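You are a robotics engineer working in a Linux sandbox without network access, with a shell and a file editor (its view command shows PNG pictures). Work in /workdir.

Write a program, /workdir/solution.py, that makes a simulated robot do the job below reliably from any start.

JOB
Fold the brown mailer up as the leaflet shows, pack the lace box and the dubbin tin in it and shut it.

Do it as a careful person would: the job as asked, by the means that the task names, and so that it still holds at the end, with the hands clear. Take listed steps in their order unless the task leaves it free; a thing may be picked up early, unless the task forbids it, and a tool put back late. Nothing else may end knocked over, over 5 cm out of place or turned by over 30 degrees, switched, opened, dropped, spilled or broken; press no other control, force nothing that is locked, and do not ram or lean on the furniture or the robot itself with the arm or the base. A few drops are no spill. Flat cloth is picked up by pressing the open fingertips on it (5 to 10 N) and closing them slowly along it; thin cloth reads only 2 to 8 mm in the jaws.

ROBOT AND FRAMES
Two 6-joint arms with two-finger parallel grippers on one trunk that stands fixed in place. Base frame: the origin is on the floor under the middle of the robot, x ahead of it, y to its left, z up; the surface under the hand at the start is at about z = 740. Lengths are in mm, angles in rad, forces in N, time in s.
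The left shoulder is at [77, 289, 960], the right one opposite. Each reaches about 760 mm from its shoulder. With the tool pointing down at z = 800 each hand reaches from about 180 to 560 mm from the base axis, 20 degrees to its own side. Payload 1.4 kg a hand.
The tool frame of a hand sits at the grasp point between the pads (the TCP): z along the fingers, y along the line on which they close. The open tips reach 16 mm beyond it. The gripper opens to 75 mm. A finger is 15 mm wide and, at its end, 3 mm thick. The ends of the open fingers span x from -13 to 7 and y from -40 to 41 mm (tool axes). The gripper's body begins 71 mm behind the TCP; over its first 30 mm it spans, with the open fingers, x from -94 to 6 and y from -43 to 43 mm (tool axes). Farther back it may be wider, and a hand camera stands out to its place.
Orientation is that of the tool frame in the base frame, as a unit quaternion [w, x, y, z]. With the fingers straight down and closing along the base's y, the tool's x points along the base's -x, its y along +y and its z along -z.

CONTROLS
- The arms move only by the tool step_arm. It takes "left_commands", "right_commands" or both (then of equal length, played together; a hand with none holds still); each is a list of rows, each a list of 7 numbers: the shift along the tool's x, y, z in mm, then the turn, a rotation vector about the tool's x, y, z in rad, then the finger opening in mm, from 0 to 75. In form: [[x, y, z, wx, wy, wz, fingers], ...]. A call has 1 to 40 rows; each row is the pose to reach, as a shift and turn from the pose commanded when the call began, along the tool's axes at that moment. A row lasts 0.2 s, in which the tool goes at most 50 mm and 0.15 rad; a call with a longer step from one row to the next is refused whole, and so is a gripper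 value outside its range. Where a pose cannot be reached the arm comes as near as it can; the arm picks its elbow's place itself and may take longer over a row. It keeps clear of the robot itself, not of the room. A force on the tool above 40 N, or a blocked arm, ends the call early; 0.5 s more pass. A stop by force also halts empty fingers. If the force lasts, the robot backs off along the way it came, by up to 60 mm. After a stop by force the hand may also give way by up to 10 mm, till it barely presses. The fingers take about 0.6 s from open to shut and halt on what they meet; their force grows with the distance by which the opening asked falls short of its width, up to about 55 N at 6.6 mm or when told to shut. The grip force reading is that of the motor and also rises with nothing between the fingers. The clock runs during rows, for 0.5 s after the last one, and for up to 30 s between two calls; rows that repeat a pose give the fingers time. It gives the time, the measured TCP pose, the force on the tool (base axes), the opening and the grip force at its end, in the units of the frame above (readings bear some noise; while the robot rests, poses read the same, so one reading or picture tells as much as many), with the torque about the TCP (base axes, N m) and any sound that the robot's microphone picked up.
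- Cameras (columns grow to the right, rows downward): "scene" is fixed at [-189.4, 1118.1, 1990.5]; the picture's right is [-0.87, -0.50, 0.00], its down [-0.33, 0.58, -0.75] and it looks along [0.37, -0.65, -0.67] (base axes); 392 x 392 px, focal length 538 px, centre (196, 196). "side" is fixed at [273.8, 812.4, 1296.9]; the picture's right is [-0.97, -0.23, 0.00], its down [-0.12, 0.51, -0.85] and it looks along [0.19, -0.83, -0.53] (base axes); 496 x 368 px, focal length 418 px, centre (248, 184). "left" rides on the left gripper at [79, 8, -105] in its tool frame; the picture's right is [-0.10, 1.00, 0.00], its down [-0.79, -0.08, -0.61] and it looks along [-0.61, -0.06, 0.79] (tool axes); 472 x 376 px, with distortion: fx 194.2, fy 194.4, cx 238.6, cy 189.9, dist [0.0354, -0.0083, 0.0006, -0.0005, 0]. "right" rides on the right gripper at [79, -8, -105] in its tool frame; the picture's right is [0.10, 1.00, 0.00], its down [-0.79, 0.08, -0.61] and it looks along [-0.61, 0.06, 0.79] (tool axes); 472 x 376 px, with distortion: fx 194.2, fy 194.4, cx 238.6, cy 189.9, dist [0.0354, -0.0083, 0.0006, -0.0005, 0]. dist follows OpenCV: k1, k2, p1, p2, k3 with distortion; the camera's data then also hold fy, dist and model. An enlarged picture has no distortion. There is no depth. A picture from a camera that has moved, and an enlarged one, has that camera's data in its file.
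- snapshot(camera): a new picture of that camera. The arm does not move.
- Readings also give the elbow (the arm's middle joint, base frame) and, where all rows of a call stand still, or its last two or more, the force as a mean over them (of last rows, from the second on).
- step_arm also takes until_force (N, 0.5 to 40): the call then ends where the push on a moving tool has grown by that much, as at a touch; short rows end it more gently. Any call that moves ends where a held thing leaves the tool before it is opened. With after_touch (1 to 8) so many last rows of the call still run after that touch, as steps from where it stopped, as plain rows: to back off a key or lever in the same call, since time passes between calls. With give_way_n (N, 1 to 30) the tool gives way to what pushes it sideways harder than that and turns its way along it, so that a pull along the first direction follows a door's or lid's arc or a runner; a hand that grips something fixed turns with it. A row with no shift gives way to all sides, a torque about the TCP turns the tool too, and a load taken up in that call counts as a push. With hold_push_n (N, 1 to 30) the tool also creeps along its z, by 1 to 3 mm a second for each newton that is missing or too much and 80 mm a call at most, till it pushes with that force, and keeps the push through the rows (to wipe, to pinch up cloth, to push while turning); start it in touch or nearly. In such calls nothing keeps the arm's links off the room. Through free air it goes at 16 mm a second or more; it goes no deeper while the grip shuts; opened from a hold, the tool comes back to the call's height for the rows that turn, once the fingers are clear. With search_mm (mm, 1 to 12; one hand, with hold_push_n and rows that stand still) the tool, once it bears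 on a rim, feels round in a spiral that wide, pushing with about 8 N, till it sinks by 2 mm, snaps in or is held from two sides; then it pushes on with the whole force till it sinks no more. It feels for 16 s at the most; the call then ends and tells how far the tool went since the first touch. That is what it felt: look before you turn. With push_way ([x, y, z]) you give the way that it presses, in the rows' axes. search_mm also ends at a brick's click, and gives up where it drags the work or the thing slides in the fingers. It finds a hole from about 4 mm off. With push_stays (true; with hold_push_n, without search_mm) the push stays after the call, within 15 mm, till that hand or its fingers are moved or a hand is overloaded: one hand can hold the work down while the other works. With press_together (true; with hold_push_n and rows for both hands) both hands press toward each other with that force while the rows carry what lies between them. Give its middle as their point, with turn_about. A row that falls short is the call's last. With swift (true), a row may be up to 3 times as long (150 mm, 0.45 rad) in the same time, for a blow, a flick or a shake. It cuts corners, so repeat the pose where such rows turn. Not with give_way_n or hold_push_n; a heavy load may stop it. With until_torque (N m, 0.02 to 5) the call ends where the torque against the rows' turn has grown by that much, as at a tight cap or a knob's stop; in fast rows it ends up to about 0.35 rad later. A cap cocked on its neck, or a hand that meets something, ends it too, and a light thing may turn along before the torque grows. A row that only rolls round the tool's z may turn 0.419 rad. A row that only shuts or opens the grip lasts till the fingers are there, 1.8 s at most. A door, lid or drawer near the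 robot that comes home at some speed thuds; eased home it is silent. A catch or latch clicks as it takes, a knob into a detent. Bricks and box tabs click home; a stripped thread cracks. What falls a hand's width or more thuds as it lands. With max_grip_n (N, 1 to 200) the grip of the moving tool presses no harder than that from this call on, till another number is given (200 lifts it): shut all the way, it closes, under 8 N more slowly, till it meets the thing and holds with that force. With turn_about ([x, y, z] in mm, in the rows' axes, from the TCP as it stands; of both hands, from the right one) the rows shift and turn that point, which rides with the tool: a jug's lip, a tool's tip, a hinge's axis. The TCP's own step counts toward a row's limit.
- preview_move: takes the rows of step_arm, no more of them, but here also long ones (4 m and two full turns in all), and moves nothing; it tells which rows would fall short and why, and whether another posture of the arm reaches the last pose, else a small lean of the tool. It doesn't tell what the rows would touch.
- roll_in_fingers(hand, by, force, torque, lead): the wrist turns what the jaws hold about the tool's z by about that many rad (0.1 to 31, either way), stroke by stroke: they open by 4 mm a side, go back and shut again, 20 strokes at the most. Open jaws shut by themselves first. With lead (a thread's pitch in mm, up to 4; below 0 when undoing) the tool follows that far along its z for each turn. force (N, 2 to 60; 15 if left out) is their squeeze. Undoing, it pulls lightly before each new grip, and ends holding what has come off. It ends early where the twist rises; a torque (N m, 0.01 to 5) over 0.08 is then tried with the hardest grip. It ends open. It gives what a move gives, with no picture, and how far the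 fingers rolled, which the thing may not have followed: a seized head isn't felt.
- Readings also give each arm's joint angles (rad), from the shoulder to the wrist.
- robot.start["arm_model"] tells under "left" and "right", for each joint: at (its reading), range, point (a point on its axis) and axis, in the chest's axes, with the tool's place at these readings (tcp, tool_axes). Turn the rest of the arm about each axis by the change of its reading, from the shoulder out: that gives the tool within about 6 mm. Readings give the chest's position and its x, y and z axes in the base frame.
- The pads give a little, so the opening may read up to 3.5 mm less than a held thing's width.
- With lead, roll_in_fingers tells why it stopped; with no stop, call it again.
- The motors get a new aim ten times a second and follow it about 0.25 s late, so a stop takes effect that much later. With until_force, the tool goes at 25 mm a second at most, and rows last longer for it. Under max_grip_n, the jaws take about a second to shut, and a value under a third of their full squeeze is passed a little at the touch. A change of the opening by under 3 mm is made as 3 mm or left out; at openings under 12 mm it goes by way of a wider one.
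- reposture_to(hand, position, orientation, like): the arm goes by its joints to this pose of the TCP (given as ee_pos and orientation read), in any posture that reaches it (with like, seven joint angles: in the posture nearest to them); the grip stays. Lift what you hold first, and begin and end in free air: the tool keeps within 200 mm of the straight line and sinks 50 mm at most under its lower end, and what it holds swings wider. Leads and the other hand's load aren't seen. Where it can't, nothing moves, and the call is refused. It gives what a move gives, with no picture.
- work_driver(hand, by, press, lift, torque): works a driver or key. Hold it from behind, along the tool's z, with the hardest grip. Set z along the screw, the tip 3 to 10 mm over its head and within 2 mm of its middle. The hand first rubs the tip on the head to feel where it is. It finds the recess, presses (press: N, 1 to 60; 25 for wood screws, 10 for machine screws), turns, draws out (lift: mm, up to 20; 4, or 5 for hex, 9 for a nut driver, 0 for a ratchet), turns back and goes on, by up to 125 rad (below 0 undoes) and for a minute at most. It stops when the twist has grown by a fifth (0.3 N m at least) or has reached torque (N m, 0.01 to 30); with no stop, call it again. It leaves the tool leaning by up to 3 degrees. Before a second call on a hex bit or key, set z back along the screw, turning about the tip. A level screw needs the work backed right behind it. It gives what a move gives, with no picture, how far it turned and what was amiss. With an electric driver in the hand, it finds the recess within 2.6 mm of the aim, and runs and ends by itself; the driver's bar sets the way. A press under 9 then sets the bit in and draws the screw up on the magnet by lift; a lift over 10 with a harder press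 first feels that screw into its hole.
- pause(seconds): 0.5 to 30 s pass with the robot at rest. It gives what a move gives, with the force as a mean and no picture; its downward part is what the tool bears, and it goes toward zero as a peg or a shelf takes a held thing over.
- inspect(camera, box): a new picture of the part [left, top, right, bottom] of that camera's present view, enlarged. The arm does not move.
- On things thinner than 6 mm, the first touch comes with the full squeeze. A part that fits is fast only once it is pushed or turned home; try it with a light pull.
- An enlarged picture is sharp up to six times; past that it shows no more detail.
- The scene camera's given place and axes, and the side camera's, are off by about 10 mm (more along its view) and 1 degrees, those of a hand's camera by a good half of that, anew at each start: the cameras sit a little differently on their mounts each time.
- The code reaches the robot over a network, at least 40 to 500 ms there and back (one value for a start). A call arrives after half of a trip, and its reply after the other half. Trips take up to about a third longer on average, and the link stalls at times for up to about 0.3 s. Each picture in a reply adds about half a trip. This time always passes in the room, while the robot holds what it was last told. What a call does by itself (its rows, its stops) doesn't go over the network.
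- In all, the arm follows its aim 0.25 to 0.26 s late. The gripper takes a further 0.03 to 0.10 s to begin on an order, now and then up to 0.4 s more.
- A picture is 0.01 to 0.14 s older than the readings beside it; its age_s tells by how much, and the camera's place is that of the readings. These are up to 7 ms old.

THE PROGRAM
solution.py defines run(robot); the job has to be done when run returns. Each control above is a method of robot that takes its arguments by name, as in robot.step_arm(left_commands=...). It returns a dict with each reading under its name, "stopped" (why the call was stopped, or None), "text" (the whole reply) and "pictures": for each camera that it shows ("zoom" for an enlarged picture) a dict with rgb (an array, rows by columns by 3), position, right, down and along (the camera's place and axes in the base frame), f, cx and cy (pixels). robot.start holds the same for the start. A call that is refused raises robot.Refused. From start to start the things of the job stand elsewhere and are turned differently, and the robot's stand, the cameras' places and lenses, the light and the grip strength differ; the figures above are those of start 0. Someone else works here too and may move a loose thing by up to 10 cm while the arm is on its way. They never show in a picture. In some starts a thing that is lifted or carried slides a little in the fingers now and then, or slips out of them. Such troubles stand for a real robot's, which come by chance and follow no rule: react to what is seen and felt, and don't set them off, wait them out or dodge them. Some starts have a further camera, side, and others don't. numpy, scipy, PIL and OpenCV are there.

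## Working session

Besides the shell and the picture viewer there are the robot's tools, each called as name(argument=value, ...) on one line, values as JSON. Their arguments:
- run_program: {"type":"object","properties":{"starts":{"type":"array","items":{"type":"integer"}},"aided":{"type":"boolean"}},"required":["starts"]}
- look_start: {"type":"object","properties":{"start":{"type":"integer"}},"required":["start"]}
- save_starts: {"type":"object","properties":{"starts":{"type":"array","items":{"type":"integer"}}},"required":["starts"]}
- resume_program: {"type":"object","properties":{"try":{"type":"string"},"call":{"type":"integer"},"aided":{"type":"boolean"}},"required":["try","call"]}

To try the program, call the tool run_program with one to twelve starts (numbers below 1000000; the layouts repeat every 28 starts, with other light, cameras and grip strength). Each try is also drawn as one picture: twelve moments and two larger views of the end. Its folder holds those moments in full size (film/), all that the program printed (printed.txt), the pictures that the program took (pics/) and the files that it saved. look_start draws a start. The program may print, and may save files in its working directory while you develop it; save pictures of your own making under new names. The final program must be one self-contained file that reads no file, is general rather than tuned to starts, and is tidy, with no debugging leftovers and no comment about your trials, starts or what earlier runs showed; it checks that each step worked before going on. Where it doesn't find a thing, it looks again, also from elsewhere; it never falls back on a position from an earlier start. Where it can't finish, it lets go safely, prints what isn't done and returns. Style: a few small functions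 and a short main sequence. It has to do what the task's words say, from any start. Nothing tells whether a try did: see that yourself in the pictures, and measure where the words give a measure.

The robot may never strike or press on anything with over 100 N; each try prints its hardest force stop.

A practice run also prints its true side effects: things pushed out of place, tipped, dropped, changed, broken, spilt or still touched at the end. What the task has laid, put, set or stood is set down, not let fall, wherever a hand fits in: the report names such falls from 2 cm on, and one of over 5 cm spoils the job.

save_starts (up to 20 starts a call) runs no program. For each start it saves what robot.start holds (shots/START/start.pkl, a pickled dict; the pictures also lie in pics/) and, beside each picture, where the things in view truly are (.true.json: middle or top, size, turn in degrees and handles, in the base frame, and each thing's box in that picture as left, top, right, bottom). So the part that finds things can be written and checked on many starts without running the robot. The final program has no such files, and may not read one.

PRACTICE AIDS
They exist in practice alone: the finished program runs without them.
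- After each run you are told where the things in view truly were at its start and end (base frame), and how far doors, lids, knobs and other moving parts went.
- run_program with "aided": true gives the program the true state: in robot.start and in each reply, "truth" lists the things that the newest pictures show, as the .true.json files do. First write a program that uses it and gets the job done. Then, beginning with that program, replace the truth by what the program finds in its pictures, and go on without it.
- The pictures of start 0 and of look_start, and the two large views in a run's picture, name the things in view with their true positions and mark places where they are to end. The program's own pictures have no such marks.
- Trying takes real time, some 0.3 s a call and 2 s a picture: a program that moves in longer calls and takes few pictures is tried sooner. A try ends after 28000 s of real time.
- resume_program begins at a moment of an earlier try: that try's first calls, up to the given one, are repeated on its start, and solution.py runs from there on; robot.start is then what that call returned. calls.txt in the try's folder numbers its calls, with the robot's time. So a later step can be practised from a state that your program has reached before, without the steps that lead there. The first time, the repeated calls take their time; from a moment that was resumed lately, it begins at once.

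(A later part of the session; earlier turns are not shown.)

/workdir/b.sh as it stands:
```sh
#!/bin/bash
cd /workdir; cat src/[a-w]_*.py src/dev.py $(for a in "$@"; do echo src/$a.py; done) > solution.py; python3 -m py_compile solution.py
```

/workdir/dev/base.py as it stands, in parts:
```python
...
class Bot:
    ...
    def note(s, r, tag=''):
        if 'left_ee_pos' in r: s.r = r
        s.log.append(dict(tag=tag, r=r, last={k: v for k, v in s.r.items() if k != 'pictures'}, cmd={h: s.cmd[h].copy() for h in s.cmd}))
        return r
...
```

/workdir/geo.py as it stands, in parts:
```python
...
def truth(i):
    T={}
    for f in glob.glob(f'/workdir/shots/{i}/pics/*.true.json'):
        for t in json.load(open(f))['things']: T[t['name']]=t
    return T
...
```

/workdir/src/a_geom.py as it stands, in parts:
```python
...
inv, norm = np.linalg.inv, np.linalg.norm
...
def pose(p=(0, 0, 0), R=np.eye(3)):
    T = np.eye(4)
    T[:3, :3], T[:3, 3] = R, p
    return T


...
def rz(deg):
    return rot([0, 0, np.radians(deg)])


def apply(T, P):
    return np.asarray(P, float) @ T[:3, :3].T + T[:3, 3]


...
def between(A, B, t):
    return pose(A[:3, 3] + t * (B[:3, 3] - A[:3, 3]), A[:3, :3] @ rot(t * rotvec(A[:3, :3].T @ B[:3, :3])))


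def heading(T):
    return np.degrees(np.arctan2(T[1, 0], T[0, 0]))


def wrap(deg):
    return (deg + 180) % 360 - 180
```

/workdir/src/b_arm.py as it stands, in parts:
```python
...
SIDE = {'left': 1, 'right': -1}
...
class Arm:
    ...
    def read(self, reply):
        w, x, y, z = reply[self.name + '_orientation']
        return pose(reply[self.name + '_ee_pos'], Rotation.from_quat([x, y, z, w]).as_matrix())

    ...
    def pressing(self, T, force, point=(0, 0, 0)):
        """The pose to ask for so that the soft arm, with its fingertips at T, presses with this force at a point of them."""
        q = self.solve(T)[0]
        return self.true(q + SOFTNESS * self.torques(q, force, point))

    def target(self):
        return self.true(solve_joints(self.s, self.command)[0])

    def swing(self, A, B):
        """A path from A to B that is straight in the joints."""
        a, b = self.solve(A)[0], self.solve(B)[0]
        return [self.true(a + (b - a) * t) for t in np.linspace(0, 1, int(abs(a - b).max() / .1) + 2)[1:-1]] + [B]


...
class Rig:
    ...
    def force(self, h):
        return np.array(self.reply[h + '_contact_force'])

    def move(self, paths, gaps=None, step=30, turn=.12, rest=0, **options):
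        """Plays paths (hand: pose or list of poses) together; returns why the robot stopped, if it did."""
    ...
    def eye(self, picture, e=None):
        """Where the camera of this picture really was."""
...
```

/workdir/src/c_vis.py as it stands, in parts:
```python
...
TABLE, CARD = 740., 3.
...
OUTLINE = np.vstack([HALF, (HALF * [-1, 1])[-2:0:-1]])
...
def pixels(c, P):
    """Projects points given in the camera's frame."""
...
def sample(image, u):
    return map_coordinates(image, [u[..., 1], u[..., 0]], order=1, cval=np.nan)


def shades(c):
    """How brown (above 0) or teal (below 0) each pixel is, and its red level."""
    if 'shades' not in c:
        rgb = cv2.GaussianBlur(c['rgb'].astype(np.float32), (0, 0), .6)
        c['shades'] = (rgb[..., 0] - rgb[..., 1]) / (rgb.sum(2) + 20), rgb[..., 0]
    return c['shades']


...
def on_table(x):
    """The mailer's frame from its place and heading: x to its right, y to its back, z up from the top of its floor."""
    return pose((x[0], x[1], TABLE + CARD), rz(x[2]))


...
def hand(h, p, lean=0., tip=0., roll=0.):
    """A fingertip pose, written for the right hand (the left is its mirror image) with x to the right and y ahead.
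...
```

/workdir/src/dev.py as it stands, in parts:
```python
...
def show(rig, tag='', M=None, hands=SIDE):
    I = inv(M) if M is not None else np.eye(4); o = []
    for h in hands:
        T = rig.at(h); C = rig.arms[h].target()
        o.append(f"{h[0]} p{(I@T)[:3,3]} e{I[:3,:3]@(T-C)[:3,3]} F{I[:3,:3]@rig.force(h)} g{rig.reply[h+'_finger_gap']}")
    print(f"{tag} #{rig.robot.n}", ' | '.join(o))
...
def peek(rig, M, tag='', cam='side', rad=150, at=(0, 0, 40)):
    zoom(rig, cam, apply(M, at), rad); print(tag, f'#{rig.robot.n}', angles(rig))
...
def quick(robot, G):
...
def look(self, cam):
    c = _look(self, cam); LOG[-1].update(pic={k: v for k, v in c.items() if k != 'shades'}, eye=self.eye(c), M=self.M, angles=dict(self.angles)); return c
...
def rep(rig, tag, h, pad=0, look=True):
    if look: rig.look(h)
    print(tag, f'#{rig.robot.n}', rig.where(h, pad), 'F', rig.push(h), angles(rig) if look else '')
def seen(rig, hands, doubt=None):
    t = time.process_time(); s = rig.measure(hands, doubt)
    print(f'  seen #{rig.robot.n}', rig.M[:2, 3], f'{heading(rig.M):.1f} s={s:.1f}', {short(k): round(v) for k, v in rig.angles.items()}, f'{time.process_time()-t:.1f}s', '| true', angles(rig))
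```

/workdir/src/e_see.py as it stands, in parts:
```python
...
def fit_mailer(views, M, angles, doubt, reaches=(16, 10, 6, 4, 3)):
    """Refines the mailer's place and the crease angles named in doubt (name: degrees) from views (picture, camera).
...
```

run_program(starts=[0], aided=true)

```text
start 0: the program ran to its end; ended at 9 s after 35 calls; force stops 0; side effects: none; picture: runs/024_start0/film.png
truly, at the start (base frame, mm): brown mailer middle [411.0, -49.0, 741.0], turned -98.0 degrees; lace box middle [647.0, -268.0, 748.0], turned -96.0 degrees; brown mailer inside top [415.0, -50.0, 743.0], turned -98.0 degrees; dubbin tin middle [428.0, 370.0, 749.0], turned 167.0 degrees; brown mailer left front ear middle [340.0, 84.0, 741.0], turned to -0.0 degrees (shut 90.0, open 0.0); brown mailer left wall top middle [435.0, 114.0, 741.0], turned to 0.0 degrees (shut 90.0, open 0.0); brown mailer left outer wall middle [430.0, 80.0, 741.0], turned to -0.0 degrees (shut 90.0, open 0.0); brown mailer left inner wall middle [440.0, 148.0, 741.0], turned to 0.0 degrees (shut 90.0, open 0.0); brown mailer front wall middle [322.0, -36.0, 741.0], turned to 0.0 degrees (shut 90.0, open 0.0); brown mailer left back ear middle [517.0, 58.0, 741.0], turned to 0.0 degrees (shut 90.0, open 0.0); brown mailer back wall middle [501.0, -62.0, 741.0], turned to -0.0 degrees (shut 90.0, open 0.0); brown mailer right front ear middle [305.0, -156.0, 741.0], turned to -0.0 degrees (shut 90.0, open 0.0); brown mailer right inner wall middle [382.0, -246.0, 741.0], turned to 0.0 degrees (shut 90.0, open 0.0); brown mailer left lid wing middle [605.0, 34.0, 741.0], turned to 0.0 degrees (shut 90.0, open 0.0); brown mailer right outer wall middle [392.0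, -178.0, 741.0], turned to -0.0 degrees (shut 90.0, open 0.0); brown mailer right wall top middle [387.0, -212.0, 741.0], turned to 0.0 degrees (shut 90.0, open 0.0)
truly, at the end (base frame, mm): brown mailer middle [411.0, -49.0, 741.0], turned -98.0 degrees; lace box middle [647.0, -268.0, 748.0], turned -96.0 degrees; brown mailer inside top [415.0, -50.0, 743.0], turned -98.0 degrees; dubbin tin middle [428.0, 370.0, 749.0], turned 167.0 degrees; brown mailer left wall top middle [435.0, 114.0, 741.0], turned to 0.0 degrees (shut 90.0, open 0.0); brown mailer left outer wall middle [430.0, 80.0, 741.0], turned to -0.0 degrees (shut 90.0, open 0.0); brown mailer left inner wall middle [440.0, 148.0, 741.0], turned to 0.0 degrees (shut 90.0, open 0.0); brown mailer left front ear middle [340.0, 84.0, 741.0], turned to -0.0 degrees (shut 90.0, open 0.0); brown mailer right inner wall middle [382.0, -246.0, 741.0], turned to 0.0 degrees (shut 90.0, open 0.0); brown mailer left back ear middle [517.0, 58.0, 741.0], turned to 0.0 degrees (shut 90.0, open 0.0); brown mailer right wall top middle [387.0, -212.0, 741.0], turned to 0.0 degrees (shut 90.0, open 0.0); brown mailer front wall middle [322.0, -36.0, 741.0], turned to 0.0 degrees (shut 90.0, open 0.0); brown mailer right outer wall middle [392.0, -178.0, 741.0], turned to -0.0 degrees (shut 90.0, open 0.0); brown mailer right front ear middle [305.0, -156.0, 741.0], turned to -0.0 degrees (shut 90.0, open 0.0); brown mailer back wall middle [501.0, -62.0, 741.0], turned to -0.0 degrees (shut 90.0, open 0.0); brown mailer left lid wing middle [605.0, 34.0, 741.0], turned to 0.0 degrees (shut 90.0, open 0.0)
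truly, parts that move: brown mailer left front ear turns from 90 (shut) to 0 (open) degrees: -0 at the start, -0 to -0 on the way, -0 at the end; brown mailer left wall top turns from 90 (shut) to 0 (open) degrees: 0 at the start, 0 to 0 on the way, 0 at the end; brown mailer left outer wall turns from 90 (shut) to 0 (open) degrees: -0 at the start, -0 to -0 on the way, -0 at the end; brown mailer left inner wall turns from 90 (shut) to 0 (open) degrees: 0 at the start, 0 to 0 on the way, 0 at the end; brown mailer front wall turns from 90 (shut) to 0 (open) degrees: 0 at the start, 0 to 0 on the way, 0 at the end; brown mailer left back ear turns from 90 (shut) to 0 (open) degrees: 0 at the start, 0 to 0 on the way, 0 at the end; brown mailer back wall turns from 90 (shut) to 0 (open) degrees: -0 at the start, -0 to -0 on the way, -0 at the end; brown mailer right front ear turns from 90 (shut) to 0 (open) degrees: -0 at the start, -0 to -0 on the way, -0 at the end
70 0 (0, 0, 90) 35 (np.int64(204), "9, 30, 31, 32, 33, 34, 35 (row 29: the arm would meet the robot's body; short by 7.0 mm and 0.0 rad; no clear posture reaches the last pose from here)")
70 0 (0, 10, 90) 35 (np.int64(225), True)
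70 0 (0, 20, 90) 35 (np.int64(239), True)
70 0 (0, 33, 90) 35 (np.int64(267), True)
70 0 (30, 12, 90) 35 (np.int64(225), True)
70 0 (50, 0, 0) 35 (np.int64(260), True)
70 0 (30, 0, 0) 35 (np.int64(253), True)
70 0 (0, 0, 0) 35 (np.int64(169), True)
70 0 (0, 0, 45) 35 (np.int64(190), True)
70 0 (40, 20, 70) 33 (np.int64(218), True)
70 0 (30, 30, 0) 33 (np.int64(309), True)
200 0 (0, 0, 90) 35 (np.int64(197), "ow 30, 31, 32, 33, 34, 35 (row 30: the arm would meet the robot's body; short by 9.0 mm and 0.0 rad; no clear posture reaches the last pose from here)")
200 0 (0, 10, 90) 35 (np.int64(218), True)
200 0 (0, 20, 90) 35 (np.int64(232), True)
200 0 (0, 33, 90) 35 (np.int64(267), True)
200 0 (30, 12, 90) 27 (np.int64(218), True)
200 0 (50, 0, 0) 35 (np.int64(253), True)
200 0 (30, 0, 0) 35 (np.int64(253), True)
200 0 (0, 0, 0) 35 (np.int64(183), True)
200 0 (0, 0, 45) 35 (np.int64(183), True)
200 0 (40, 20, 70) 24 ok to 239
200 0 (30, 30, 0) 23 (np.int64(302), True)
70 50 (0, 0, 90) 35 (np.int64(183), "hort: row 32, 33, 34, 35 (row 32: the arm would meet the robot's body; short by 10.0 mm and 0.0 rad; no clear posture reaches the last pose from here)")
70 50 (0, 10, 90) 35 (np.int64(197), True)
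70 50 (0, 20, 90) 35 (np.int64(225), True)
70 50 (0, 33, 90) 35 (np.int64(253), True)
70 50 (30, 12, 90) 35 (np.int64(211), True)
70 50 (50, 0, 0) 35 (np.int64(162), True)
70 50 (30, 0, 0) 35 (np.int64(162), True)
70 50 (0, 0, 0) 35 (np.int64(169), True)
70 50 (0, 0, 45) 35 (np.int64(183), True)
70 50 (40, 20, 70) 35 (np.int64(218), True)
70 50 (30, 30, 0) 35 (np.int64(309), True)
```

```bash
cd /workdir
cat > src/f_bench.py <<'EOF'
# ---------------------------------------------------------------- working on the mailer

class Bench(Rig):
    """The arms and the mailer. Places are measured from the middle of the mailer's floor, along those of its axes
    that point most nearly to the moving hand's own side (x) and away from the robot (y)."""

    def __init__(self, robot):
        super().__init__(robot)
        self.M, self.angles = None, {}

    @property
    def frame(self):
        return self.M @ pose(R=rz(-90 - 90 * round(heading(self.M) / 90)))

    def spot(self, h, p, tilt, force=(0, 0, 0), pad=0.):
        """The pose that puts the fingertips, or the pad this far outward of their middle, at p, pressing with this force."""
        point = np.array([0, pad * SIDE[h], 0])
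        T = self.frame @ hand(h, p, *tilt) @ pose(-point)
        return self.arms[h].pressing(T, self.frame[:3, :3] @ (np.array(force) * [-SIDE[h], 1, 1]), point)

    def where(self, h, pad=0.):
        return apply(inv(self.frame) @ self.at(h), (0, pad * SIDE[h], 0)) * [-SIDE[h], 1, 1]

    def push(self, h):
        """The force with which the hand pushes."""
        return self.force(h) @ self.frame[:3, :3] * [SIDE[h], -1, -1]

    def travel(self, poses, gaps=None):
        """Swings the hands through free air."""
        self.move({h: self.arms[h].swing(self.arms[h].target(), T) for h, T in poses.items()}, gaps, step=45, turn=.14)

    def rise(self, heights):
        self.move({h: pose((0, 0, up)) @ self.at(h) for h, up in heights.items()}, step=20)

    def hold(self, h, p, tilt, newtons=26, height=50):
        """Comes down on the card and pins it to the table."""
        self.travel({h: self.spot(h, (*p, height), tilt)}, {h: 0})
        self.move({h: [self.spot(h, (*p, 14), tilt), self.spot(h, (*p, 5), tilt)] +
                   [self.spot(h, (*p, 1), tilt, (0, 0, -n)) for n in np.linspace(0, newtons, 6)]}, step=20, rest=1)

    def measure(self, hands, doubt=None):
        """Updates the mailer's place and the doubted crease angles from the hands' cameras."""
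        pictures = [self.look(h) for h in hands]
        self.M, self.angles, spread = fit_mailer([(c, self.eye(c)) for c in pictures], self.M, self.angles, doubt or {})
        return spread


def drag(bench, goal):
    """Slides the flat blank to a new place, by less than a quarter turn, under a fingertip of each hand."""
    start, turn = bench.M, wrap(heading(goal) - heading(bench.M))
    steps = np.linspace(0, 1, int(max(norm(goal[:3, 3] - start[:3, 3]) / 12, abs(turn) / 6)) + 3)
    paths = {}
    for h, s in SIDE.items():
        line = np.array([between(start, goal, t)[:3, 3] + rz(turn * (t - .5)) @ [0, 100 * s, 0] for t in steps])
        pull = np.gradient(line, axis=0)
        pull *= 5 / (norm(pull, axis=1)[:, None] + 1)

        def at(p, up=0, force=(0, 0, 0)):
            tip = np.clip((p[0] - 400) / 4, 0, 35)
            return bench.arms[h].pressing(on_table([*p[:2], -90]) @ hand(h, (0, 0, up), 15, tip, 30), np.array(force))

        paths[h] = ([at(line[0], up) for up in (40, 20, 6)] + [at(line[0], 0, (0, 0, -n)) for n in (1, 5, 9)] +
                    [at(p, 0, f - [0, 0, 9]) for p, f in zip(line, pull)] +
                    [at(line[-1], 0, (pull[-1] - [0, 0, 9]) * k) for k in (1, .6, .2)] + [at(line[-1], up) for up in (15, 40, 65, 90, 115)])
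    bench.travel({h: path[0] for h, path in paths.items()}, {h: 0 for h in SIDE})
    bench.move(paths, step=45)
    bench.M = goal


def polar(hinge, r, angle, under=0., y=0.):
    """The point of a flap that is r from its hinge (x, z) and so far under it, and the way in which the flap rises."""
    s, c = np.sin(np.radians(angle)), np.cos(np.radians(angle))
    return np.array([hinge[0] + r * c + under * s, y, hinge[1] + r * s - under * c]), np.array([-s, 0, c])


def prise(bench, h, hinge, edge, push, top, y=0., note=lambda *a: 0):
    """Raises a flap off the table: the pad of the outer finger pushes its edge toward the hinge and carries it up."""
    def at(p, force=(0, 0, 0), lean=8):
        return bench.spot(h, p, (lean,), force, 37.5)

    def arc(angle):
        p, up = polar((hinge, low), edge - hinge, angle, y=y)
        return at(p, up * push * min(.22, angle / 90) + np.array([-up[2], 0, up[0]]) * push, 8 + max(0, angle - 15) * .45)

    bench.travel({h: at((edge + 7, y, 50))}, {h: 75})
    bench.move({h: [at((edge + 7, y, z)) for z in (25, 8, 3, -1, -4, -6)]}, rest=1)
    low = bench.where(h, 37.5)[2]; note('down')
    bench.move({h: [at((edge, y, low), (-4, 0, -1)), at((edge, y, low), (-push, 0, -2))]}, step=3, rest=1); note('push')
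    for lo in np.arange(0, top, top / 4):
        bench.move({h: [arc(angle) for angle in np.linspace(lo, lo + top / 4, 4)[1:]]}, step=1.8); note(f'arc{lo + top / 4:.0f}')
    p = bench.where(h, 37.5)
    bench.move({h: [at(p + [4, 0, 0], lean=20), at((edge + 10, y, p[2]), lean=20), at((edge + 20, y, 90), lean=20)]}, step=15); note('off')


EOF
cat >> src/dev.py <<'EOF'
L, R = 'left', 'right'
def park(b, hands=SIDE, x=150): b.travel({h: b.spot(h, (x, -30, 130), (15,)) for h in hands})
EOF
cat > src/x7.py <<'EOF'
def main(robot, G):
    b, M = quick(robot, G)
    seen(b, (L, R))
    for goal in ((390, -40, -50), (370, -40, 0)):
        drag(b, on_table(goal)); seen(b, (L, R))
    b.travel({R: b.spot(R, (200, -30, 130), (15,))})
    b.hold(L, (30, 0), (35,))
    prise(b, R, 59, 121.7, 18, 50, -30, lambda t: rep(b, t, R, 37.5, t != 'down'))
    b.rise({L: 80}); seen(b, (L, R), {'front': 15})
    b.travel({L: b.spot(L, (300, -30, 130), (15,))})
    b.hold(R, (-150, 0), (35,), height=70)
    prise(b, L, 236.4, 293.5, 16, 55, 0, lambda t: rep(b, t, L, 37.5, t != 'down'))
    b.rise({R: 80}); seen(b, (L, R), {'front': 5, 'tuck': 15})
    b.hold(R, (35, 0), (55,), height=70)
    h, a = L, (52,)
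    b.travel({h: b.spot(h, (305, 0, 40), a)}, {h: 0})
    b.move({h: [b.spot(h, (300, 0, 3), a), b.spot(h, (282, 0, 3), a)]}, step=8); rep(b, 'in', h)
    for seg in (((222, 3), (218, 8), (210, 15)), ((200, 25), (188, 35)), ((170, 48), (140, 60)), ((100, 72), (70, 85), (54, 98)), ((52, 110), (52, 120), (52, 130)), ((52, 140), (52, 148))):
        path = []
        for r, d in seg:
            p, n = polar((59, -1.5), r, d, 4 if d > 30 else 0); path.append(b.spot(h, p, a, n * 260 / r))
        b.move({h: path}, step=8, rest=1); rep(b, f'{r},{d}', h); peek(b, b.M, rad=230, at=(0, 60, 60))
EOF
./b.sh x7
```

```text
(no output)
```

run_program(starts=[0], aided=true)

```text
start 0: the program ran to its end; ended at 106 s after 74 calls; force stops 0; side effects: mailer is still touched; picture: runs/025_start0/film.png
truly, at the start (base frame, mm): brown mailer middle [411.0, -49.0, 741.0], turned -98.0 degrees; lace box middle [647.0, -268.0, 748.0], turned -96.0 degrees; brown mailer inside top [415.0, -50.0, 743.0], turned -98.0 degrees; dubbin tin middle [428.0, 370.0, 749.0], turned 167.0 degrees; brown mailer left front ear middle [340.0, 84.0, 741.0], turned to -0.0 degrees (shut 90.0, open 0.0); brown mailer left wall top middle [435.0, 114.0, 741.0], turned to 0.0 degrees (shut 90.0, open 0.0); brown mailer left outer wall middle [430.0, 80.0, 741.0], turned to -0.0 degrees (shut 90.0, open 0.0); brown mailer left inner wall middle [440.0, 148.0, 741.0], turned to 0.0 degrees (shut 90.0, open 0.0); brown mailer front wall middle [322.0, -36.0, 741.0], turned to 0.0 degrees (shut 90.0, open 0.0); brown mailer left back ear middle [517.0, 58.0, 741.0], turned to 0.0 degrees (shut 90.0, open 0.0); brown mailer back wall middle [501.0, -62.0, 741.0],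 turned to -0.0 degrees (shut 90.0, open 0.0); brown mailer right front ear middle [305.0, -156.0, 741.0], turned to -0.0 degrees (shut 90.0, open 0.0); brown mailer right inner wall middle [382.0, -246.0, 741.0], turned to 0.0 degrees (shut 90.0, open 0.0); brown mailer left lid wing middle [605.0, 34.0, 741.0], turned to 0.0 degrees (shut 90.0, open 0.0); brown mailer right outer wall middle [392.0, -178.0, 741.0], turned to -0.0 degrees (shut 90.0, open 0.0); brown mailer right wall top middle [387.0, -212.0, 741.0], turned to 0.0 degrees (shut 90.0, open 0.0)
truly, at the end (base frame, mm): brown mailer middle [367.0, -43.0, 741.0], turned -47.0 degrees; lace box middle [647.0, -268.0, 748.0], turned -96.0 degrees; brown mailer inside top [370.0, -40.0, 743.0], turned -47.0 degrees; dubbin tin middle [428.0, 370.0, 749.0], turned 167.0 degrees; brown mailer right outer wall middle [455.0, -138.0, 741.0], turned to 0.0 degrees (shut 90.0, open 0.0); brown mailer back wall middle [434.0, 19.0, 741.0], turned to 0.0 degrees (shut 90.0, open 0.0); brown mailer right wall top middle [479.0, -164.0, 742.0], turned to 0.0 degrees (shut 90.0, open 0.0); brown mailer right front ear middle [383.0, -192.0, 742.0], turned to 0.0 degrees (shut 90.0, open 0.0); brown mailer right back ear middle [515.0, -72.0, 742.0], turned to 0.1 degrees (shut 90.0, open 0.0); brown mailer front wall middle [301.0, -104.0, 742.0], turned to 0.0 degrees (shut 90.0, open 0.0); brown mailer right inner wall middle [502.0, -189.0, 742.0], turned to 0.0 degrees (shut 90.0, open 0.0); brown mailer left back ear middle [351.0, 107.0, 742.0], turned to 0.0 degrees (shut 90.0, open 0.0); brown mailer left outer wall middle [279.0, 53.0, 741.0], turned to -0.0 degrees (shut 90.0, open 0.0); brown mailer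 lid middle [499.0, 79.0, 741.0], turned to -0.0 degrees (shut 90.0, open 0.0); brown mailer left wall top middle [255.0, 79.0, 742.0], turned to 0.0 degrees (shut 90.0, open 0.0); brown mailer right lid wing middle [574.0, -2.0, 742.0], turned to 0.0 degrees (shut 90.0, open 0.0)
truly, parts that move: brown mailer left front ear turns from 90 (shut) to 0 (open) degrees: -0 at the start, -0 to 0.1 on the way, 0.1 at the end; brown mailer left wall top turns from 90 (shut) to 0 (open) degrees: 0 at the start, 0 to 0 on the way, 0 at the end; brown mailer left outer wall turns from 90 (shut) to 0 (open) degrees: -0 at the start, -0 to -0 on the way, -0 at the end; brown mailer left inner wall turns from 90 (shut) to 0 (open) degrees: 0 at the start, 0 to 0 on the way, 0 at the end; brown mailer front wall turns from 90 (shut) to 0 (open) degrees: 0 at the start, 0 to 0.1 on the way, 0 at the end; brown mailer left back ear turns from 90 (shut) to 0 (open) degrees: 0 at the start, 0 to 0.1 on the way, 0 at the end; brown mailer back wall turns from 90 (shut) to 0 (open) degrees: -0 at the start, -0 to -0 on the way, 0 at the end; brown mailer right front ear turns from 90 (shut) to 0 (open) degrees: -0 at the start, -0 to -0 on the way, 0 at the end
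  seen #3 [409.8 -39.8] -97.4 s=0.8 {} 0.4s | true M[411.0, -49.0, 741.0],-98.0,t0 
  seen #7 [393.1 -45.5] -59.7 s=3.2 {} 0.4s | true M[395.0, -48.0, 742.0],-76.0,t0 
  seen #11 [376.9 -40.4] 3.7 s=5.6 {} 0.3s | true M[373.0, -46.0, 742.0],-47.0,t0 
down #16 [126.9 -29.6   1.2] F [  0.    0.7 -14.7] 
push #18 [ 79.1 -19.    3.1] F [ 0.6  0.2 -0. ] M[373.0, -46.0, 741.0],-47.0,t0 
arc12 #20 [ 77.4 -17.9  16. ] F [-0.  -0.2 -0.3] M[373.0, -46.0, 741.0],-47.0,t0 
arc25 #22 [ 73.8 -19.   29.6] F [-0.9 -0.9  0.7] M[373.0, -46.0, 741.0],-47.0,t0 
arc38 #24 [ 73.5 -20.9  41.7] F [ 0.1 -0.9  0.5] M[373.0, -46.0, 741.0],-47.0,t0 
arc50 #26 [ 72.5 -23.8  49. ] F [0.2 0.1 0.1] M[373.0, -46.0, 741.0],-47.0,t0 
off #28 [142.3 -29.8  87.6] F [-0.  -0.   1.1] M[373.0, -46.0, 741.0],-47.0,t0 
  seen #31 [378.7 -56.3] 5.1 s=5.2 {'f': -10} 0.4s | true M[369.0, -40.0, 742.0],-48.0,t0 
down #36 [300.3  -1.8  -3.8] F [-1.2  1.5 -4.7] 
push #38 [258.4  10.4  -2.8] F [-0.9  0.2  0.7] M[368.0, -39.0, 742.0],-48.0,t0 
arc14 #40 [255.7  10.4   8.8] F [-0.9 -0.5  1.3] M[368.0, -39.0, 742.0],-48.0,t0 
arc28 #42 [252.8   9.8  23.6] F [ 1.  -0.6 -0.5] M[368.0, -39.0, 742.0],-48.0,t0 
arc41 #44 [252.2   6.8  34.3] F [ 1.1 -0.3 -0. ] M[368.0, -38.0, 742.0],-48.0,t0 
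arc55 #46 [253.2   5.   40.3] F [-0.4 -1.4  1.2] M[368.0, -38.0, 742.0],-48.0,t0 
off #48 [313.   -0.6  87.9] F [0.5 0.1 0.3] M[368.0, -38.0, 742.0],-48.0,t0 
  seen #51 [403.3 -40.4] 11.8 s=5.3 {'f': 9, 't': -96} 0.6s | true M[367.0, -43.0, 742.0],-47.0,t0 
in #56 [283.   -0.9   0.1] F [-0.6 -0.7  0.9] M[367.0, -43.0, 741.0],-47.0,t0 
210,15 #58 [262.4  -0.3  52.4] F [-0.1 -1.1  0.7] M[367.0, -43.0, 741.0],-47.0,t0 
 #59 M[367.0, -43.0, 741.0],-47.0,t0 
188,35 #61 [213.9  -0.4 105.6] F [-0.3 -1.1  0.4] M[367.0, -43.0, 741.0],-47.0,t0 
 #62 M[367.0, -43.0, 741.0],-47.0,t0 
140,60 #64 [129.7  -1.8 121.2] F [ 0.   0.3 -0.6] M[367.0, -43.0, 741.0],-47.0,t0 
 #65 M[367.0, -43.0, 741.0],-47.0,t0 
54,98 #67 [53.  -0.2 56.6] F [-0.6  0.7 -0.2] M[367.0, -43.0, 741.0],-47.0,t0 
 #68 M[367.0, -43.0, 741.0],-47.0,t0 
52,130 #70 [28.4 -2.5 38.5] F [-0.9  0.8 -0.9] M[367.0, -43.0, 741.0],-47.0,t0 
 #71 M[367.0, -43.0, 741.0],-47.0,t0 
52,148 #73 [18.6 -1.6 25. ] F [-0.5  0.4 -0.7] M[367.0, -43.0, 741.0],-47.0,t0 
 #74 M[367.0, -43.0, 741.0],-47.0,t0
```

```bash
cd /workdir && cat > src/x8.py <<'EOF'
def main(robot, G):
    b, M = quick(robot, G); h = R
    b.travel({L: b.spot(L, (250, -30, 130), (15,))})
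    def where(): b.look(h); return np.array(robot.truth['brown mailer']['centre'][:2])
    m0 = where(); sgn = -1; off = 0
    for a, gap, N in (((0, 0, 0), 0, 10), ((15, 0, 0), 0, 10), ((0, 20, 0), 0, 10), ((0, 35, 0), 0, 10), ((0, -12, 0), 0, 10), ((6, 0, 0), 0, 10), ((0, 0, 0), 75, 10), ((0, 25, 0), 75, 10), ((6, 0, 0), 30, 10), ((15, 0, 0), 0, 20), ((0, 0, 0), 0, 4)):
        b.travel({h: b.spot(h, (off, 20, 30), a)}, {h: gap})
        b.move({h: [b.spot(h, (off, 20, 5), a)] + [b.spot(h, (off, 20, 0), a, (0, 0, -n)) for n in (1, N / 2, N)]}, rest=1); p0 = b.where(h); F0 = b.push(h)
        b.move({h: b.spot(h, (off + sgn * 60, 20, 0), a, (sgn * N * .5, 0, -N))}, step=10, rest=1); p1 = b.where(h); F = b.push(h)
        m1 = where()
        print(a, gap, N, 'hand', p1 - p0, 'card', m1 - m0, F0, F); 
        b.move({h: b.spot(h, (*p1[:2], 30), a)}); m0 = where(); off = 0 if off else sgn * 50; sgn = -sgn
EOF
./b.sh x8
```

```text
(no output)
```

run_program(starts=[0], aided=true)

```text
start 0: the program ran to its end; ended at 38 s after 29 calls; force stops 0; side effects: mailer is still touched; picture: runs/026_start0/film.png
truly, at the start (base frame, mm): brown mailer middle [411.0, -49.0, 741.0], turned -98.0 degrees; lace box middle [647.0, -268.0, 748.0], turned -96.0 degrees; brown mailer inside top [415.0, -50.0, 743.0], turned -98.0 degrees; dubbin tin middle [428.0, 370.0, 749.0], turned 167.0 degrees; brown mailer left front ear middle [340.0, 84.0, 741.0], turned to -0.0 degrees (shut 90.0, open 0.0); brown mailer left wall top middle [435.0, 114.0, 741.0], turned to 0.0 degrees (shut 90.0, open 0.0); brown mailer left outer wall middle [430.0, 80.0, 741.0], turned to -0.0 degrees (shut 90.0, open 0.0); brown mailer left inner wall middle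 [440.0, 148.0, 741.0], turned to 0.0 degrees (shut 90.0, open 0.0); brown mailer front wall middle [322.0, -36.0, 741.0], turned to 0.0 degrees (shut 90.0, open 0.0); brown mailer left back ear middle [517.0, 58.0, 741.0], turned to 0.0 degrees (shut 90.0, open 0.0); brown mailer back wall middle [501.0, -62.0, 741.0], turned to -0.0 degrees (shut 90.0, open 0.0); brown mailer right front ear middle [305.0, -156.0, 741.0], turned to -0.0 degrees (shut 90.0, open 0.0); brown mailer right inner wall middle [382.0, -246.0, 741.0], turned to 0.0 degrees (shut 90.0, open 0.0); brown mailer left lid wing middle [605.0, 34.0, 741.0], turned to 0.0 degrees (shut 90.0, open 0.0); brown mailer right outer wall middle [392.0, -178.0, 741.0], turned to -0.0 degrees (shut 90.0, open 0.0); brown mailer right wall top middle [387.0, -212.0, 741.0], turned to 0.0 degrees (shut 90.0, open 0.0)
truly, at the end (base frame, mm): brown mailer middle [412.0, -64.0, 741.0], turned -98.0 degrees; lace box middle [647.0, -268.0, 748.0], turned -96.0 degrees; brown mailer inside top [415.0, -65.0, 743.0], turned -98.0 degrees; dubbin tin middle [428.0, 370.0, 749.0], turned 167.0 degrees; brown mailer back wall middle [501.0, -77.0, 741.0], turned to -0.0 degrees (shut 90.0, open 0.0); brown mailer front wall middle [322.0, -52.0, 742.0], turned to 0.0 degrees (shut 90.0, open 0.0); brown mailer left outer wall middle [429.0, 64.0, 742.0], turned to 0.0 degrees (shut 90.0, open 0.0); brown mailer left back ear middle [516.0, 43.0, 742.0], turned to 0.0 degrees (shut 90.0, open 0.0); brown mailer right outer wall middle [394.0, -193.0, 742.0], turned to 0.0 degrees (shut 90.0, open 0.0); brown mailer right back ear middle [483.0, -197.0, 742.0], turned to 0.0 degrees (shut 90.0, open 0.0); brown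 mailer left wall top middle [434.0, 99.0, 742.0], turned to 0.0 degrees (shut 90.0, open 0.0); brown mailer left front ear middle [340.0, 68.0, 742.0], turned to 0.0 degrees (shut 90.0, open 0.0); brown mailer lid middle [589.0, -89.0, 742.0], turned to 0.0 degrees (shut 90.0, open 0.0); brown mailer left inner wall middle [439.0, 133.0, 742.0], turned to 0.0 degrees (shut 90.0, open 0.0); brown mailer right front ear middle [307.0, -172.0, 742.0], turned to 0.0 degrees (shut 90.0, open 0.0); brown mailer right wall top middle [389.0, -228.0, 742.0], turned to 0.0 degrees (shut 90.0, open 0.0)
truly, parts that move: brown mailer left front ear turns from 90 (shut) to 0 (open) degrees: -0 at the start, -0 to -0 on the way, 0 at the end; brown mailer left wall top turns from 90 (shut) to 0 (open) degrees: 0 at the start, 0 to 0 on the way, 0 at the end; brown mailer left outer wall turns from 90 (shut) to 0 (open) degrees: -0 at the start, -0 to 0.1 on the way, 0 at the end; brown mailer left inner wall turns from 90 (shut) to 0 (open) degrees: 0 at the start, 0 to 0 on the way, 0 at the end; brown mailer front wall turns from 90 (shut) to 0 (open) degrees: 0 at the start, 0 to 0 on the way, 0 at the end; brown mailer left back ear turns from 90 (shut) to 0 (open) degrees: 0 at the start, 0 to 0 on the way, 0 at the end; brown mailer back wall turns from 90 (shut) to 0 (open) degrees: -0 at the start, -0 to -0 on the way, -0 at the end; brown mailer right front ear turns from 90 (shut) to 0 (open) degrees: -0 at the start, -0 to -0 on the way, 0 at the end
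(0, 0, 0) 0 10 hand [-42.2  -3.4   1.5] card [ 1. 31.] [  0.4  -0.1 -14.9] [ -5.5  -3.  -16.6]
(15, 0, 0) 0 10 hand [48.9  1.7 -1.1] card [ -5. -33.] [ -0.8  -1.4 -12.8] [  4.4  -1.6 -10.4]
(0, 20, 0) 0 10 hand [-32.    1.    1.6] card [ 4. 22.] [ -0.9   1.8 -21.1] [ -6.1  -1.9 -19.7]
(0, 35, 0) 0 10 hand [39.1  6.9 -1.1] card [  3. -29.] [ -1.5   7.5 -24.1] [  5.9   1.5 -13.3]
e "solution.py", line 648, in run
    try: main(Spy(robot), G)
         ~~~~^^^^^^^^^^^^^^^
  File "solution.py", line 703, in main
    b.move({h: b.spot(h, (off + sgn * 60, 20, 0), a, (sgn * N * .5, 0, -N))}, step=10, rest=1); p1 = b.where(h); F = b.push(h)
    ~~~~~~^^^^^^^^^^^^^^^^^^^^^^^^^^^^^^^^^^^^^^^^^^^^^^^^^^^^^^^^^^^^^^^^^^^^^^^^^^^^^^^^^^^^
  File "solution.py", line 213, in move
    rows[h] = [arm.aim(T) for T in path] or [arm.command]
               ~~~~~~~^^^
  File "solution.py", line 161, in aim
    raise Failed(f'the {self.name} hand cannot reach {np.round(T[:3, 3])} {np.round(q, 2)}')
<run_path>.Failed: the right hand cannot reach [433. -10. 730.] [0.5 1.4 0.5 1.4 1.4 0.7]
```

```bash
cd /workdir && cat > src/x8.py <<'EOF'
def main(robot, G):
    b, M = quick(robot, G); h = R
    b.travel({L: b.spot(L, (250, -30, 130), (15,))})
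    def where(): b.look(h); return np.array(robot.truth['brown mailer']['centre'][:2])
    m0 = where(); sgn = -1; off = 80
    for a, gap, N, step in (((10, 10, 0), 0, 10, 10), ((10, 10, 0), 0, 10, 30), ((10, 10, 0), 0, 4, 10), ((10, 10, 0), 0, 20, 10), ((0, 10, 0), 75, 10, 10), ((0, 0, 0), 0, 10, 3), ((40, 0, 0), 0, 10, 10)):
        b.travel({h: b.spot(h, (off, -20, 30), a)}, {h: gap})
        b.move({h: [b.spot(h, (off, -20, 5), a)] + [b.spot(h, (off, -20, 0), a, (0, 0, -n)) for n in (1, N / 2, N)]}, rest=1); p0 = b.where(h); o = ''
        for d in (30, 60, 120):
            b.move({h: b.spot(h, (off + sgn * d, -20, 0), a, (sgn * N * .5, 0, -N))}, step=step, rest=1); p1 = b.where(h); F = b.push(h)
            m1 = where(); o += f' | {norm((p1 - p0)[:2]):.0f} {norm(m1 - m0):.0f} F{F[[0,2]]}'
        print(a, gap, N, step, o)
        b.move({h: b.spot(h, (*p1[:2], 30), a)}); m0 = where(); off = 80 if sgn > 0 else -10; sgn = -sgn
EOF
./b.sh x8
```

```text
(no output)
```

run_program(starts=[0], aided=true)

```text
start 0: the program ran to its end; ended at 77 s after 73 calls; force stops 0; side effects: none; picture: runs/027_start0/film.png
truly, at the start (base frame, mm): brown mailer middle [411.0, -49.0, 741.0], turned -98.0 degrees; lace box middle [647.0, -268.0, 748.0], turned -96.0 degrees; brown mailer inside top [415.0, -50.0, 743.0], turned -98.0 degrees; dubbin tin middle [428.0, 370.0, 749.0], turned 167.0 degrees; brown mailer left front ear middle [340.0, 84.0, 741.0], turned to -0.0 degrees (shut 90.0, open 0.0); brown mailer left wall top middle [435.0, 114.0, 741.0], turned to 0.0 degrees (shut 90.0, open 0.0); brown mailer left outer wall middle [430.0, 80.0, 741.0], turned to -0.0 degrees (shut 90.0, open 0.0); brown mailer left inner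 wall middle [440.0, 148.0, 741.0], turned to 0.0 degrees (shut 90.0, open 0.0); brown mailer front wall middle [322.0, -36.0, 741.0], turned to 0.0 degrees (shut 90.0, open 0.0); brown mailer left back ear middle [517.0, 58.0, 741.0], turned to 0.0 degrees (shut 90.0, open 0.0); brown mailer back wall middle [501.0, -62.0, 741.0], turned to -0.0 degrees (shut 90.0, open 0.0); brown mailer right front ear middle [305.0, -156.0, 741.0], turned to -0.0 degrees (shut 90.0, open 0.0); brown mailer right inner wall middle [382.0, -246.0, 741.0], turned to 0.0 degrees (shut 90.0, open 0.0); brown mailer left lid wing middle [605.0, 34.0, 741.0], turned to 0.0 degrees (shut 90.0, open 0.0); brown mailer right outer wall middle [392.0, -178.0, 741.0], turned to -0.0 degrees (shut 90.0, open 0.0); brown mailer right wall top middle [387.0, -212.0, 741.0], turned to 0.0 degrees (shut 90.0, open 0.0)
truly, at the end (base frame, mm): brown mailer middle [410.0, 38.0, 741.0], turned -96.0 degrees; lace box middle [647.0, -268.0, 748.0], turned -96.0 degrees; brown mailer inside top [414.0, 37.0, 743.0], turned -96.0 degrees; dubbin tin middle [428.0, 370.0, 749.0], turned 167.0 degrees; brown mailer right outer wall middle [396.0, -92.0, 742.0], turned to 0.0 degrees (shut 90.0, open 0.0); brown mailer front wall middle [320.0, 48.0, 742.0], turned to 0.1 degrees (shut 90.0, open 0.0); brown mailer right front ear middle [308.0, -73.0, 742.0], turned to 0.0 degrees (shut 90.0, open 0.0); brown mailer right wall top middle [392.0, -126.0, 742.0], turned to -0.0 degrees (shut 90.0, open 0.0); brown mailer back wall middle [500.0, 28.0, 741.0], turned to -0.0 degrees (shut 90.0, open 0.0); brown mailer right back ear middle [485.0, -93.0, 742.0], turned to 0.0 degrees (shut 90.0, open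 0.0); brown mailer left wall top middle [428.0, 202.0, 742.0], turned to 0.0 degrees (shut 90.0, open 0.0); brown mailer left inner wall middle [432.0, 236.0, 742.0], turned to 0.0 degrees (shut 90.0, open 0.0); brown mailer right inner wall middle [388.0, -160.0, 742.0], turned to 0.0 degrees (shut 90.0, open 0.0); brown mailer left outer wall middle [424.0, 167.0, 742.0], turned to 0.0 degrees (shut 90.0, open 0.0); brown mailer left front ear middle [334.0, 168.0, 742.0], turned to 0.0 degrees (shut 90.0, open 0.0); brown mailer left back ear middle [512.0, 148.0, 742.0], turned to 0.0 degrees (shut 90.0, open 0.0)
truly, parts that move: brown mailer left front ear turns from 90 (shut) to 0 (open) degrees: -0 at the start, -0 to -0 on the way, 0 at the end; brown mailer left wall top turns from 90 (shut) to 0 (open) degrees: 0 at the start, 0 to 0 on the way, 0 at the end; brown mailer left outer wall turns from 90 (shut) to 0 (open) degrees: -0 at the start, -0 to 0.1 on the way, 0 at the end; brown mailer left inner wall turns from 90 (shut) to 0 (open) degrees: 0 at the start, 0 to 0 on the way, 0 at the end; brown mailer front wall turns from 90 (shut) to 0 (open) degrees: 0 at the start, 0 to 0.1 on the way, 0.1 at the end; brown mailer left back ear turns from 90 (shut) to 0 (open) degrees: 0 at the start, 0 to 0 on the way, 0 at the end; brown mailer back wall turns from 90 (shut) to 0 (open) degrees: -0 at the start, -0 to -0 on the way, -0 at the end; brown mailer right front ear turns from 90 (shut) to 0 (open) degrees: -0 at the start, -0 to -0 on the way, 0 at the end
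(10, 10, 0) 0 10 10  | 11 10 F[-10.1 -21.5] | 31 27 F[-11.1 -26.7] | 84 72 F[-11.8 -28.8]
(10, 10, 0) 0 10 30  | 18 12 F[  5.5 -11.4] | 47 35 F[  6.4 -11. ] | 125 94 F[ 0.7 -9.8]
(10, 10, 0) 0 4 10  | 15 12 F[-5.7 -8.9] | 43 35 F[ -6.7 -13.5] | 104 83 F[ -5.9 -13.2]
(10, 10, 0) 0 20 10  | 13 9 F[  9.4 -21.8] | 43 33 F[  8.8 -17.8] | 106 85 F[  8.1 -15.5]
(0, 10, 0) 75 10 10  | 24 18 F[ -6.4 -18.2] | 51 41 F[ -8.9 -19. ] | 111 89 F[ -8.5 -19.9]
(0, 0, 0) 0 10 3  | 14 10 F[  6.6 -14.4] | 42 36 F[  6.9 -15.3] | 106 96 F[  6.4 -13.7]
(40, 0, 0) 0 10 10  | 32 32 F[-3.3 -8. ] | 64 64 F[ -4.4 -11.9] | 123 122 F[-4.6 -9.7]
```

```bash
cd /workdir
cat >> src/e_see.py <<'EOF'
CELL = 4.
GRID = np.stack(np.meshgrid(np.arange(80., 880, CELL), np.arange(-660., 760, CELL), indexing='ij'), -1)


def from_above(c, E, image, z=TABLE):
    """An image of this picture laid out on the grid of the table; zero where it doesn't show."""
    P = apply(inv(E), np.dstack([GRID, np.full(GRID.shape[:2], z)]))
    return np.nan_to_num(sample(image.astype(np.float32), pixels(c, P))) * (P[..., 2] > 40)


def search_blank(views):
    """The place at which the flat blank's shape best matches the views, and the share of it that agrees."""
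    seen = np.clip(sum(from_above(c, E, 1. * (shades(c)[0] > .02) - (shades(c)[0] < -.05)) for c, E in views), -1, 1)
    seen, best = cv2.copyMakeBorder(seen.astype(np.float32), 82, 82, 82, 82, cv2.BORDER_CONSTANT), (0, None)
    for turn in range(-180, 180, 4):
        shape = np.zeros((165, 165), np.uint8)
        cv2.fillPoly(shape, [np.int32((OUTLINE @ rz(turn)[:2, :2].T / CELL + 82)[:, ::-1] * 8)], 1, shift=3)
        shape = 2. * shape - cv2.dilate(shape, np.ones((13, 13)))
        score = cv2.matchTemplate(seen, shape.astype(np.float32), cv2.TM_CCORR) / abs(shape).sum()
        if score.max() > best[0]:
            best = score.max(), on_table([*GRID.reshape(-1, 2)[score.argmax()], turn])
    return best[1], best[0]


EOF
python3 - <<'EOF'
s=open('/workdir/src/f_bench.py').read()
s=s.replace("""            tip = np.clip((p[0] - 400) / 4, 0, 35)
            return bench.arms[h].pressing(on_table([*p[:2], -90]) @ hand(h, (0, 0, up), 15, tip, 30), np.array(force))
""","""            swing = s * np.clip((p[0] - 380) * .3, -45, 30)
            return bench.arms[h].pressing(on_table([*p[:2], swing - 90]) @ hand(h, (0, 0, up), 40), np.array(force))
""")
s=s.replace("""        self.M, self.angles, spread = fit_mailer([(c, self.eye(c)) for c in pictures], self.M, self.angles, doubt or {})
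""","""        views = [(c, self.eye(c)) for c in pictures]
        if not self.angles and not doubt:
            self.M = search_blank(views)[0]
        self.M, self.angles, spread = fit_mailer(views, self.M, self.angles, doubt or {})
""")
s=s.replace("[at(line[-1], up) for up in (15, 40, 65, 90, 115)])","[at(line[-1], up) for up in (15, 40, 65, 90, 115)])")
open('/workdir/src/f_bench.py','w').write(s)
s=open('/workdir/src/x7.py').read()
s=s.replace("    b.travel({R: b.spot(R, (200, -30, 130), (15,))})\n    b.hold(L, (30","    assert abs(heading(b.M)) < 10\n    b.travel({R: b.spot(R, (200, -30, 130), (15,))})\n    b.hold(L, (30")
s=s.replace("    b.hold(R, (35, 0), (55,), height=70)","    assert robot.truth['tuck flap']['now'] > 8\n    b.hold(R, (35, 0), (55,), height=70)")
open('/workdir/src/x7.py','w').write(s)
EOF
./b.sh x7
```

```text
(no output)
```

run_program(starts=[0], aided=true)

```text
start 0: the program ran to its end; ended at 23 s after 11 calls; force stops 0; side effects: none; picture: runs/028_start0/film.png
truly, at the start (base frame, mm): brown mailer middle [411.0, -49.0, 741.0], turned -98.0 degrees; lace box middle [647.0, -268.0, 748.0], turned -96.0 degrees; brown mailer inside top [415.0, -50.0, 743.0], turned -98.0 degrees; dubbin tin middle [428.0, 370.0, 749.0], turned 167.0 degrees; brown mailer left front ear middle [340.0, 84.0, 741.0], turned to -0.0 degrees (shut 90.0, open 0.0); brown mailer left wall top middle [435.0, 114.0, 741.0], turned to 0.0 degrees (shut 90.0, open 0.0); brown mailer left outer wall middle [430.0, 80.0, 741.0], turned to -0.0 degrees (shut 90.0, open 0.0); brown mailer left inner wall middle [440.0, 148.0, 741.0], turned to 0.0 degrees (shut 90.0, open 0.0); brown mailer front wall middle [322.0, -36.0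, 741.0], turned to 0.0 degrees (shut 90.0, open 0.0); brown mailer left back ear middle [517.0, 58.0, 741.0], turned to 0.0 degrees (shut 90.0, open 0.0); brown mailer back wall middle [501.0, -62.0, 741.0], turned to -0.0 degrees (shut 90.0, open 0.0); brown mailer right front ear middle [305.0, -156.0, 741.0], turned to -0.0 degrees (shut 90.0, open 0.0); brown mailer right inner wall middle [382.0, -246.0, 741.0], turned to 0.0 degrees (shut 90.0, open 0.0); brown mailer left lid wing middle [605.0, 34.0, 741.0], turned to 0.0 degrees (shut 90.0, open 0.0); brown mailer right outer wall middle [392.0, -178.0, 741.0], turned to -0.0 degrees (shut 90.0, open 0.0); brown mailer right wall top middle [387.0, -212.0, 741.0], turned to 0.0 degrees (shut 90.0, open 0.0)
truly, at the end (base frame, mm): brown mailer middle [382.0, -49.0, 742.0], turned -33.0 degrees; lace box middle [647.0, -268.0, 748.0], turned -96.0 degrees; brown mailer inside top [384.0, -45.0, 743.0], turned -33.0 degrees; dubbin tin middle [428.0, 370.0, 749.0], turned 167.0 degrees; brown mailer right front ear middle [436.0, -189.0, 742.0], turned to 0.0 degrees (shut 90.0, open 0.0); brown mailer left back ear middle [328.0, 92.0, 742.0], turned to 0.0 degrees (shut 90.0, open 0.0); brown mailer left outer wall middle [273.0, 21.0, 742.0], turned to 0.0 degrees (shut 90.0, open 0.0); brown mailer right outer wall middle [492.0, -119.0, 742.0], turned to 0.0 degrees (shut 90.0, open 0.0); brown mailer left wall top middle [243.0, 40.0, 742.0], turned to 0.0 degrees (shut 90.0, open 0.0); brown mailer front wall middle [334.0, -125.0, 742.0], turned to 0.0 degrees (shut 90.0, open 0.0); brown mailer right wall top middle [521.0, -137.0, 742.0], turned to 0.0 degrees (shut 90.0, open 0.0); brown mailer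 left inner wall middle [214.0, 59.0, 742.0], turned to 0.0 degrees (shut 90.0, open 0.0); brown mailer back wall middle [431.0, 28.0, 742.0], turned to -0.0 degrees (shut 90.0, open 0.0); brown mailer right inner wall middle [550.0, -156.0, 742.0], turned to 0.0 degrees (shut 90.0, open 0.0); brown mailer left lid wing middle [386.0, 163.0, 742.0], turned to 0.0 degrees (shut 90.0, open 0.0); brown mailer left front ear middle [232.0, -58.0, 742.0], turned to 0.1 degrees (shut 90.0, open 0.0)
truly, parts that move: brown mailer left front ear turns from 90 (shut) to 0 (open) degrees: -0 at the start, -0 to 0.1 on the way, 0.1 at the end; brown mailer left wall top turns from 90 (shut) to 0 (open) degrees: 0 at the start, 0 to 0 on the way, 0 at the end; brown mailer left outer wall turns from 90 (shut) to 0 (open) degrees: -0 at the start, -0 to -0 on the way, 0 at the end; brown mailer left inner wall turns from 90 (shut) to 0 (open) degrees: 0 at the start, 0 to 0 on the way, 0 at the end; brown mailer front wall turns from 90 (shut) to 0 (open) degrees: 0 at the start, 0 to 0 on the way, 0 at the end; brown mailer left back ear turns from 90 (shut) to 0 (open) degrees: 0 at the start, 0 to 0 on the way, 0 at the end; brown mailer back wall turns from 90 (shut) to 0 (open) degrees: -0 at the start, -0 to -0 on the way, -0 at the end; brown mailer right front ear turns from 90 (shut) to 0 (open) degrees: -0 at the start, -0 to -0 on the way, 0 at the end
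  seen #3 [409.8 -39.8] -97.4 s=0.8 {} 0.6s | true M[411.0, -49.0, 741.0],-98.0,t0 
  seen #7 [394.3 -42.1] -68.3 s=0.8 {} 0.6s | true M[395.0, -50.0, 742.0],-69.0,t0 
  seen #11 [381.9 -41.3] -31.2 s=1.1 {} 0.6s | true M[382.0, -49.0, 742.0],-33.0,t0 
Traceback (most recent call last):
  File "solution.py", line 675, in run
    try: main(Spy(robot), G)
         ~~~~^^^^^^^^^^^^^^^
  File "solution.py", line 727, in main
    assert abs(heading(b.M)) < 10
           ^^^^^^^^^^^^^^^^^^^^^^
AssertionError
```

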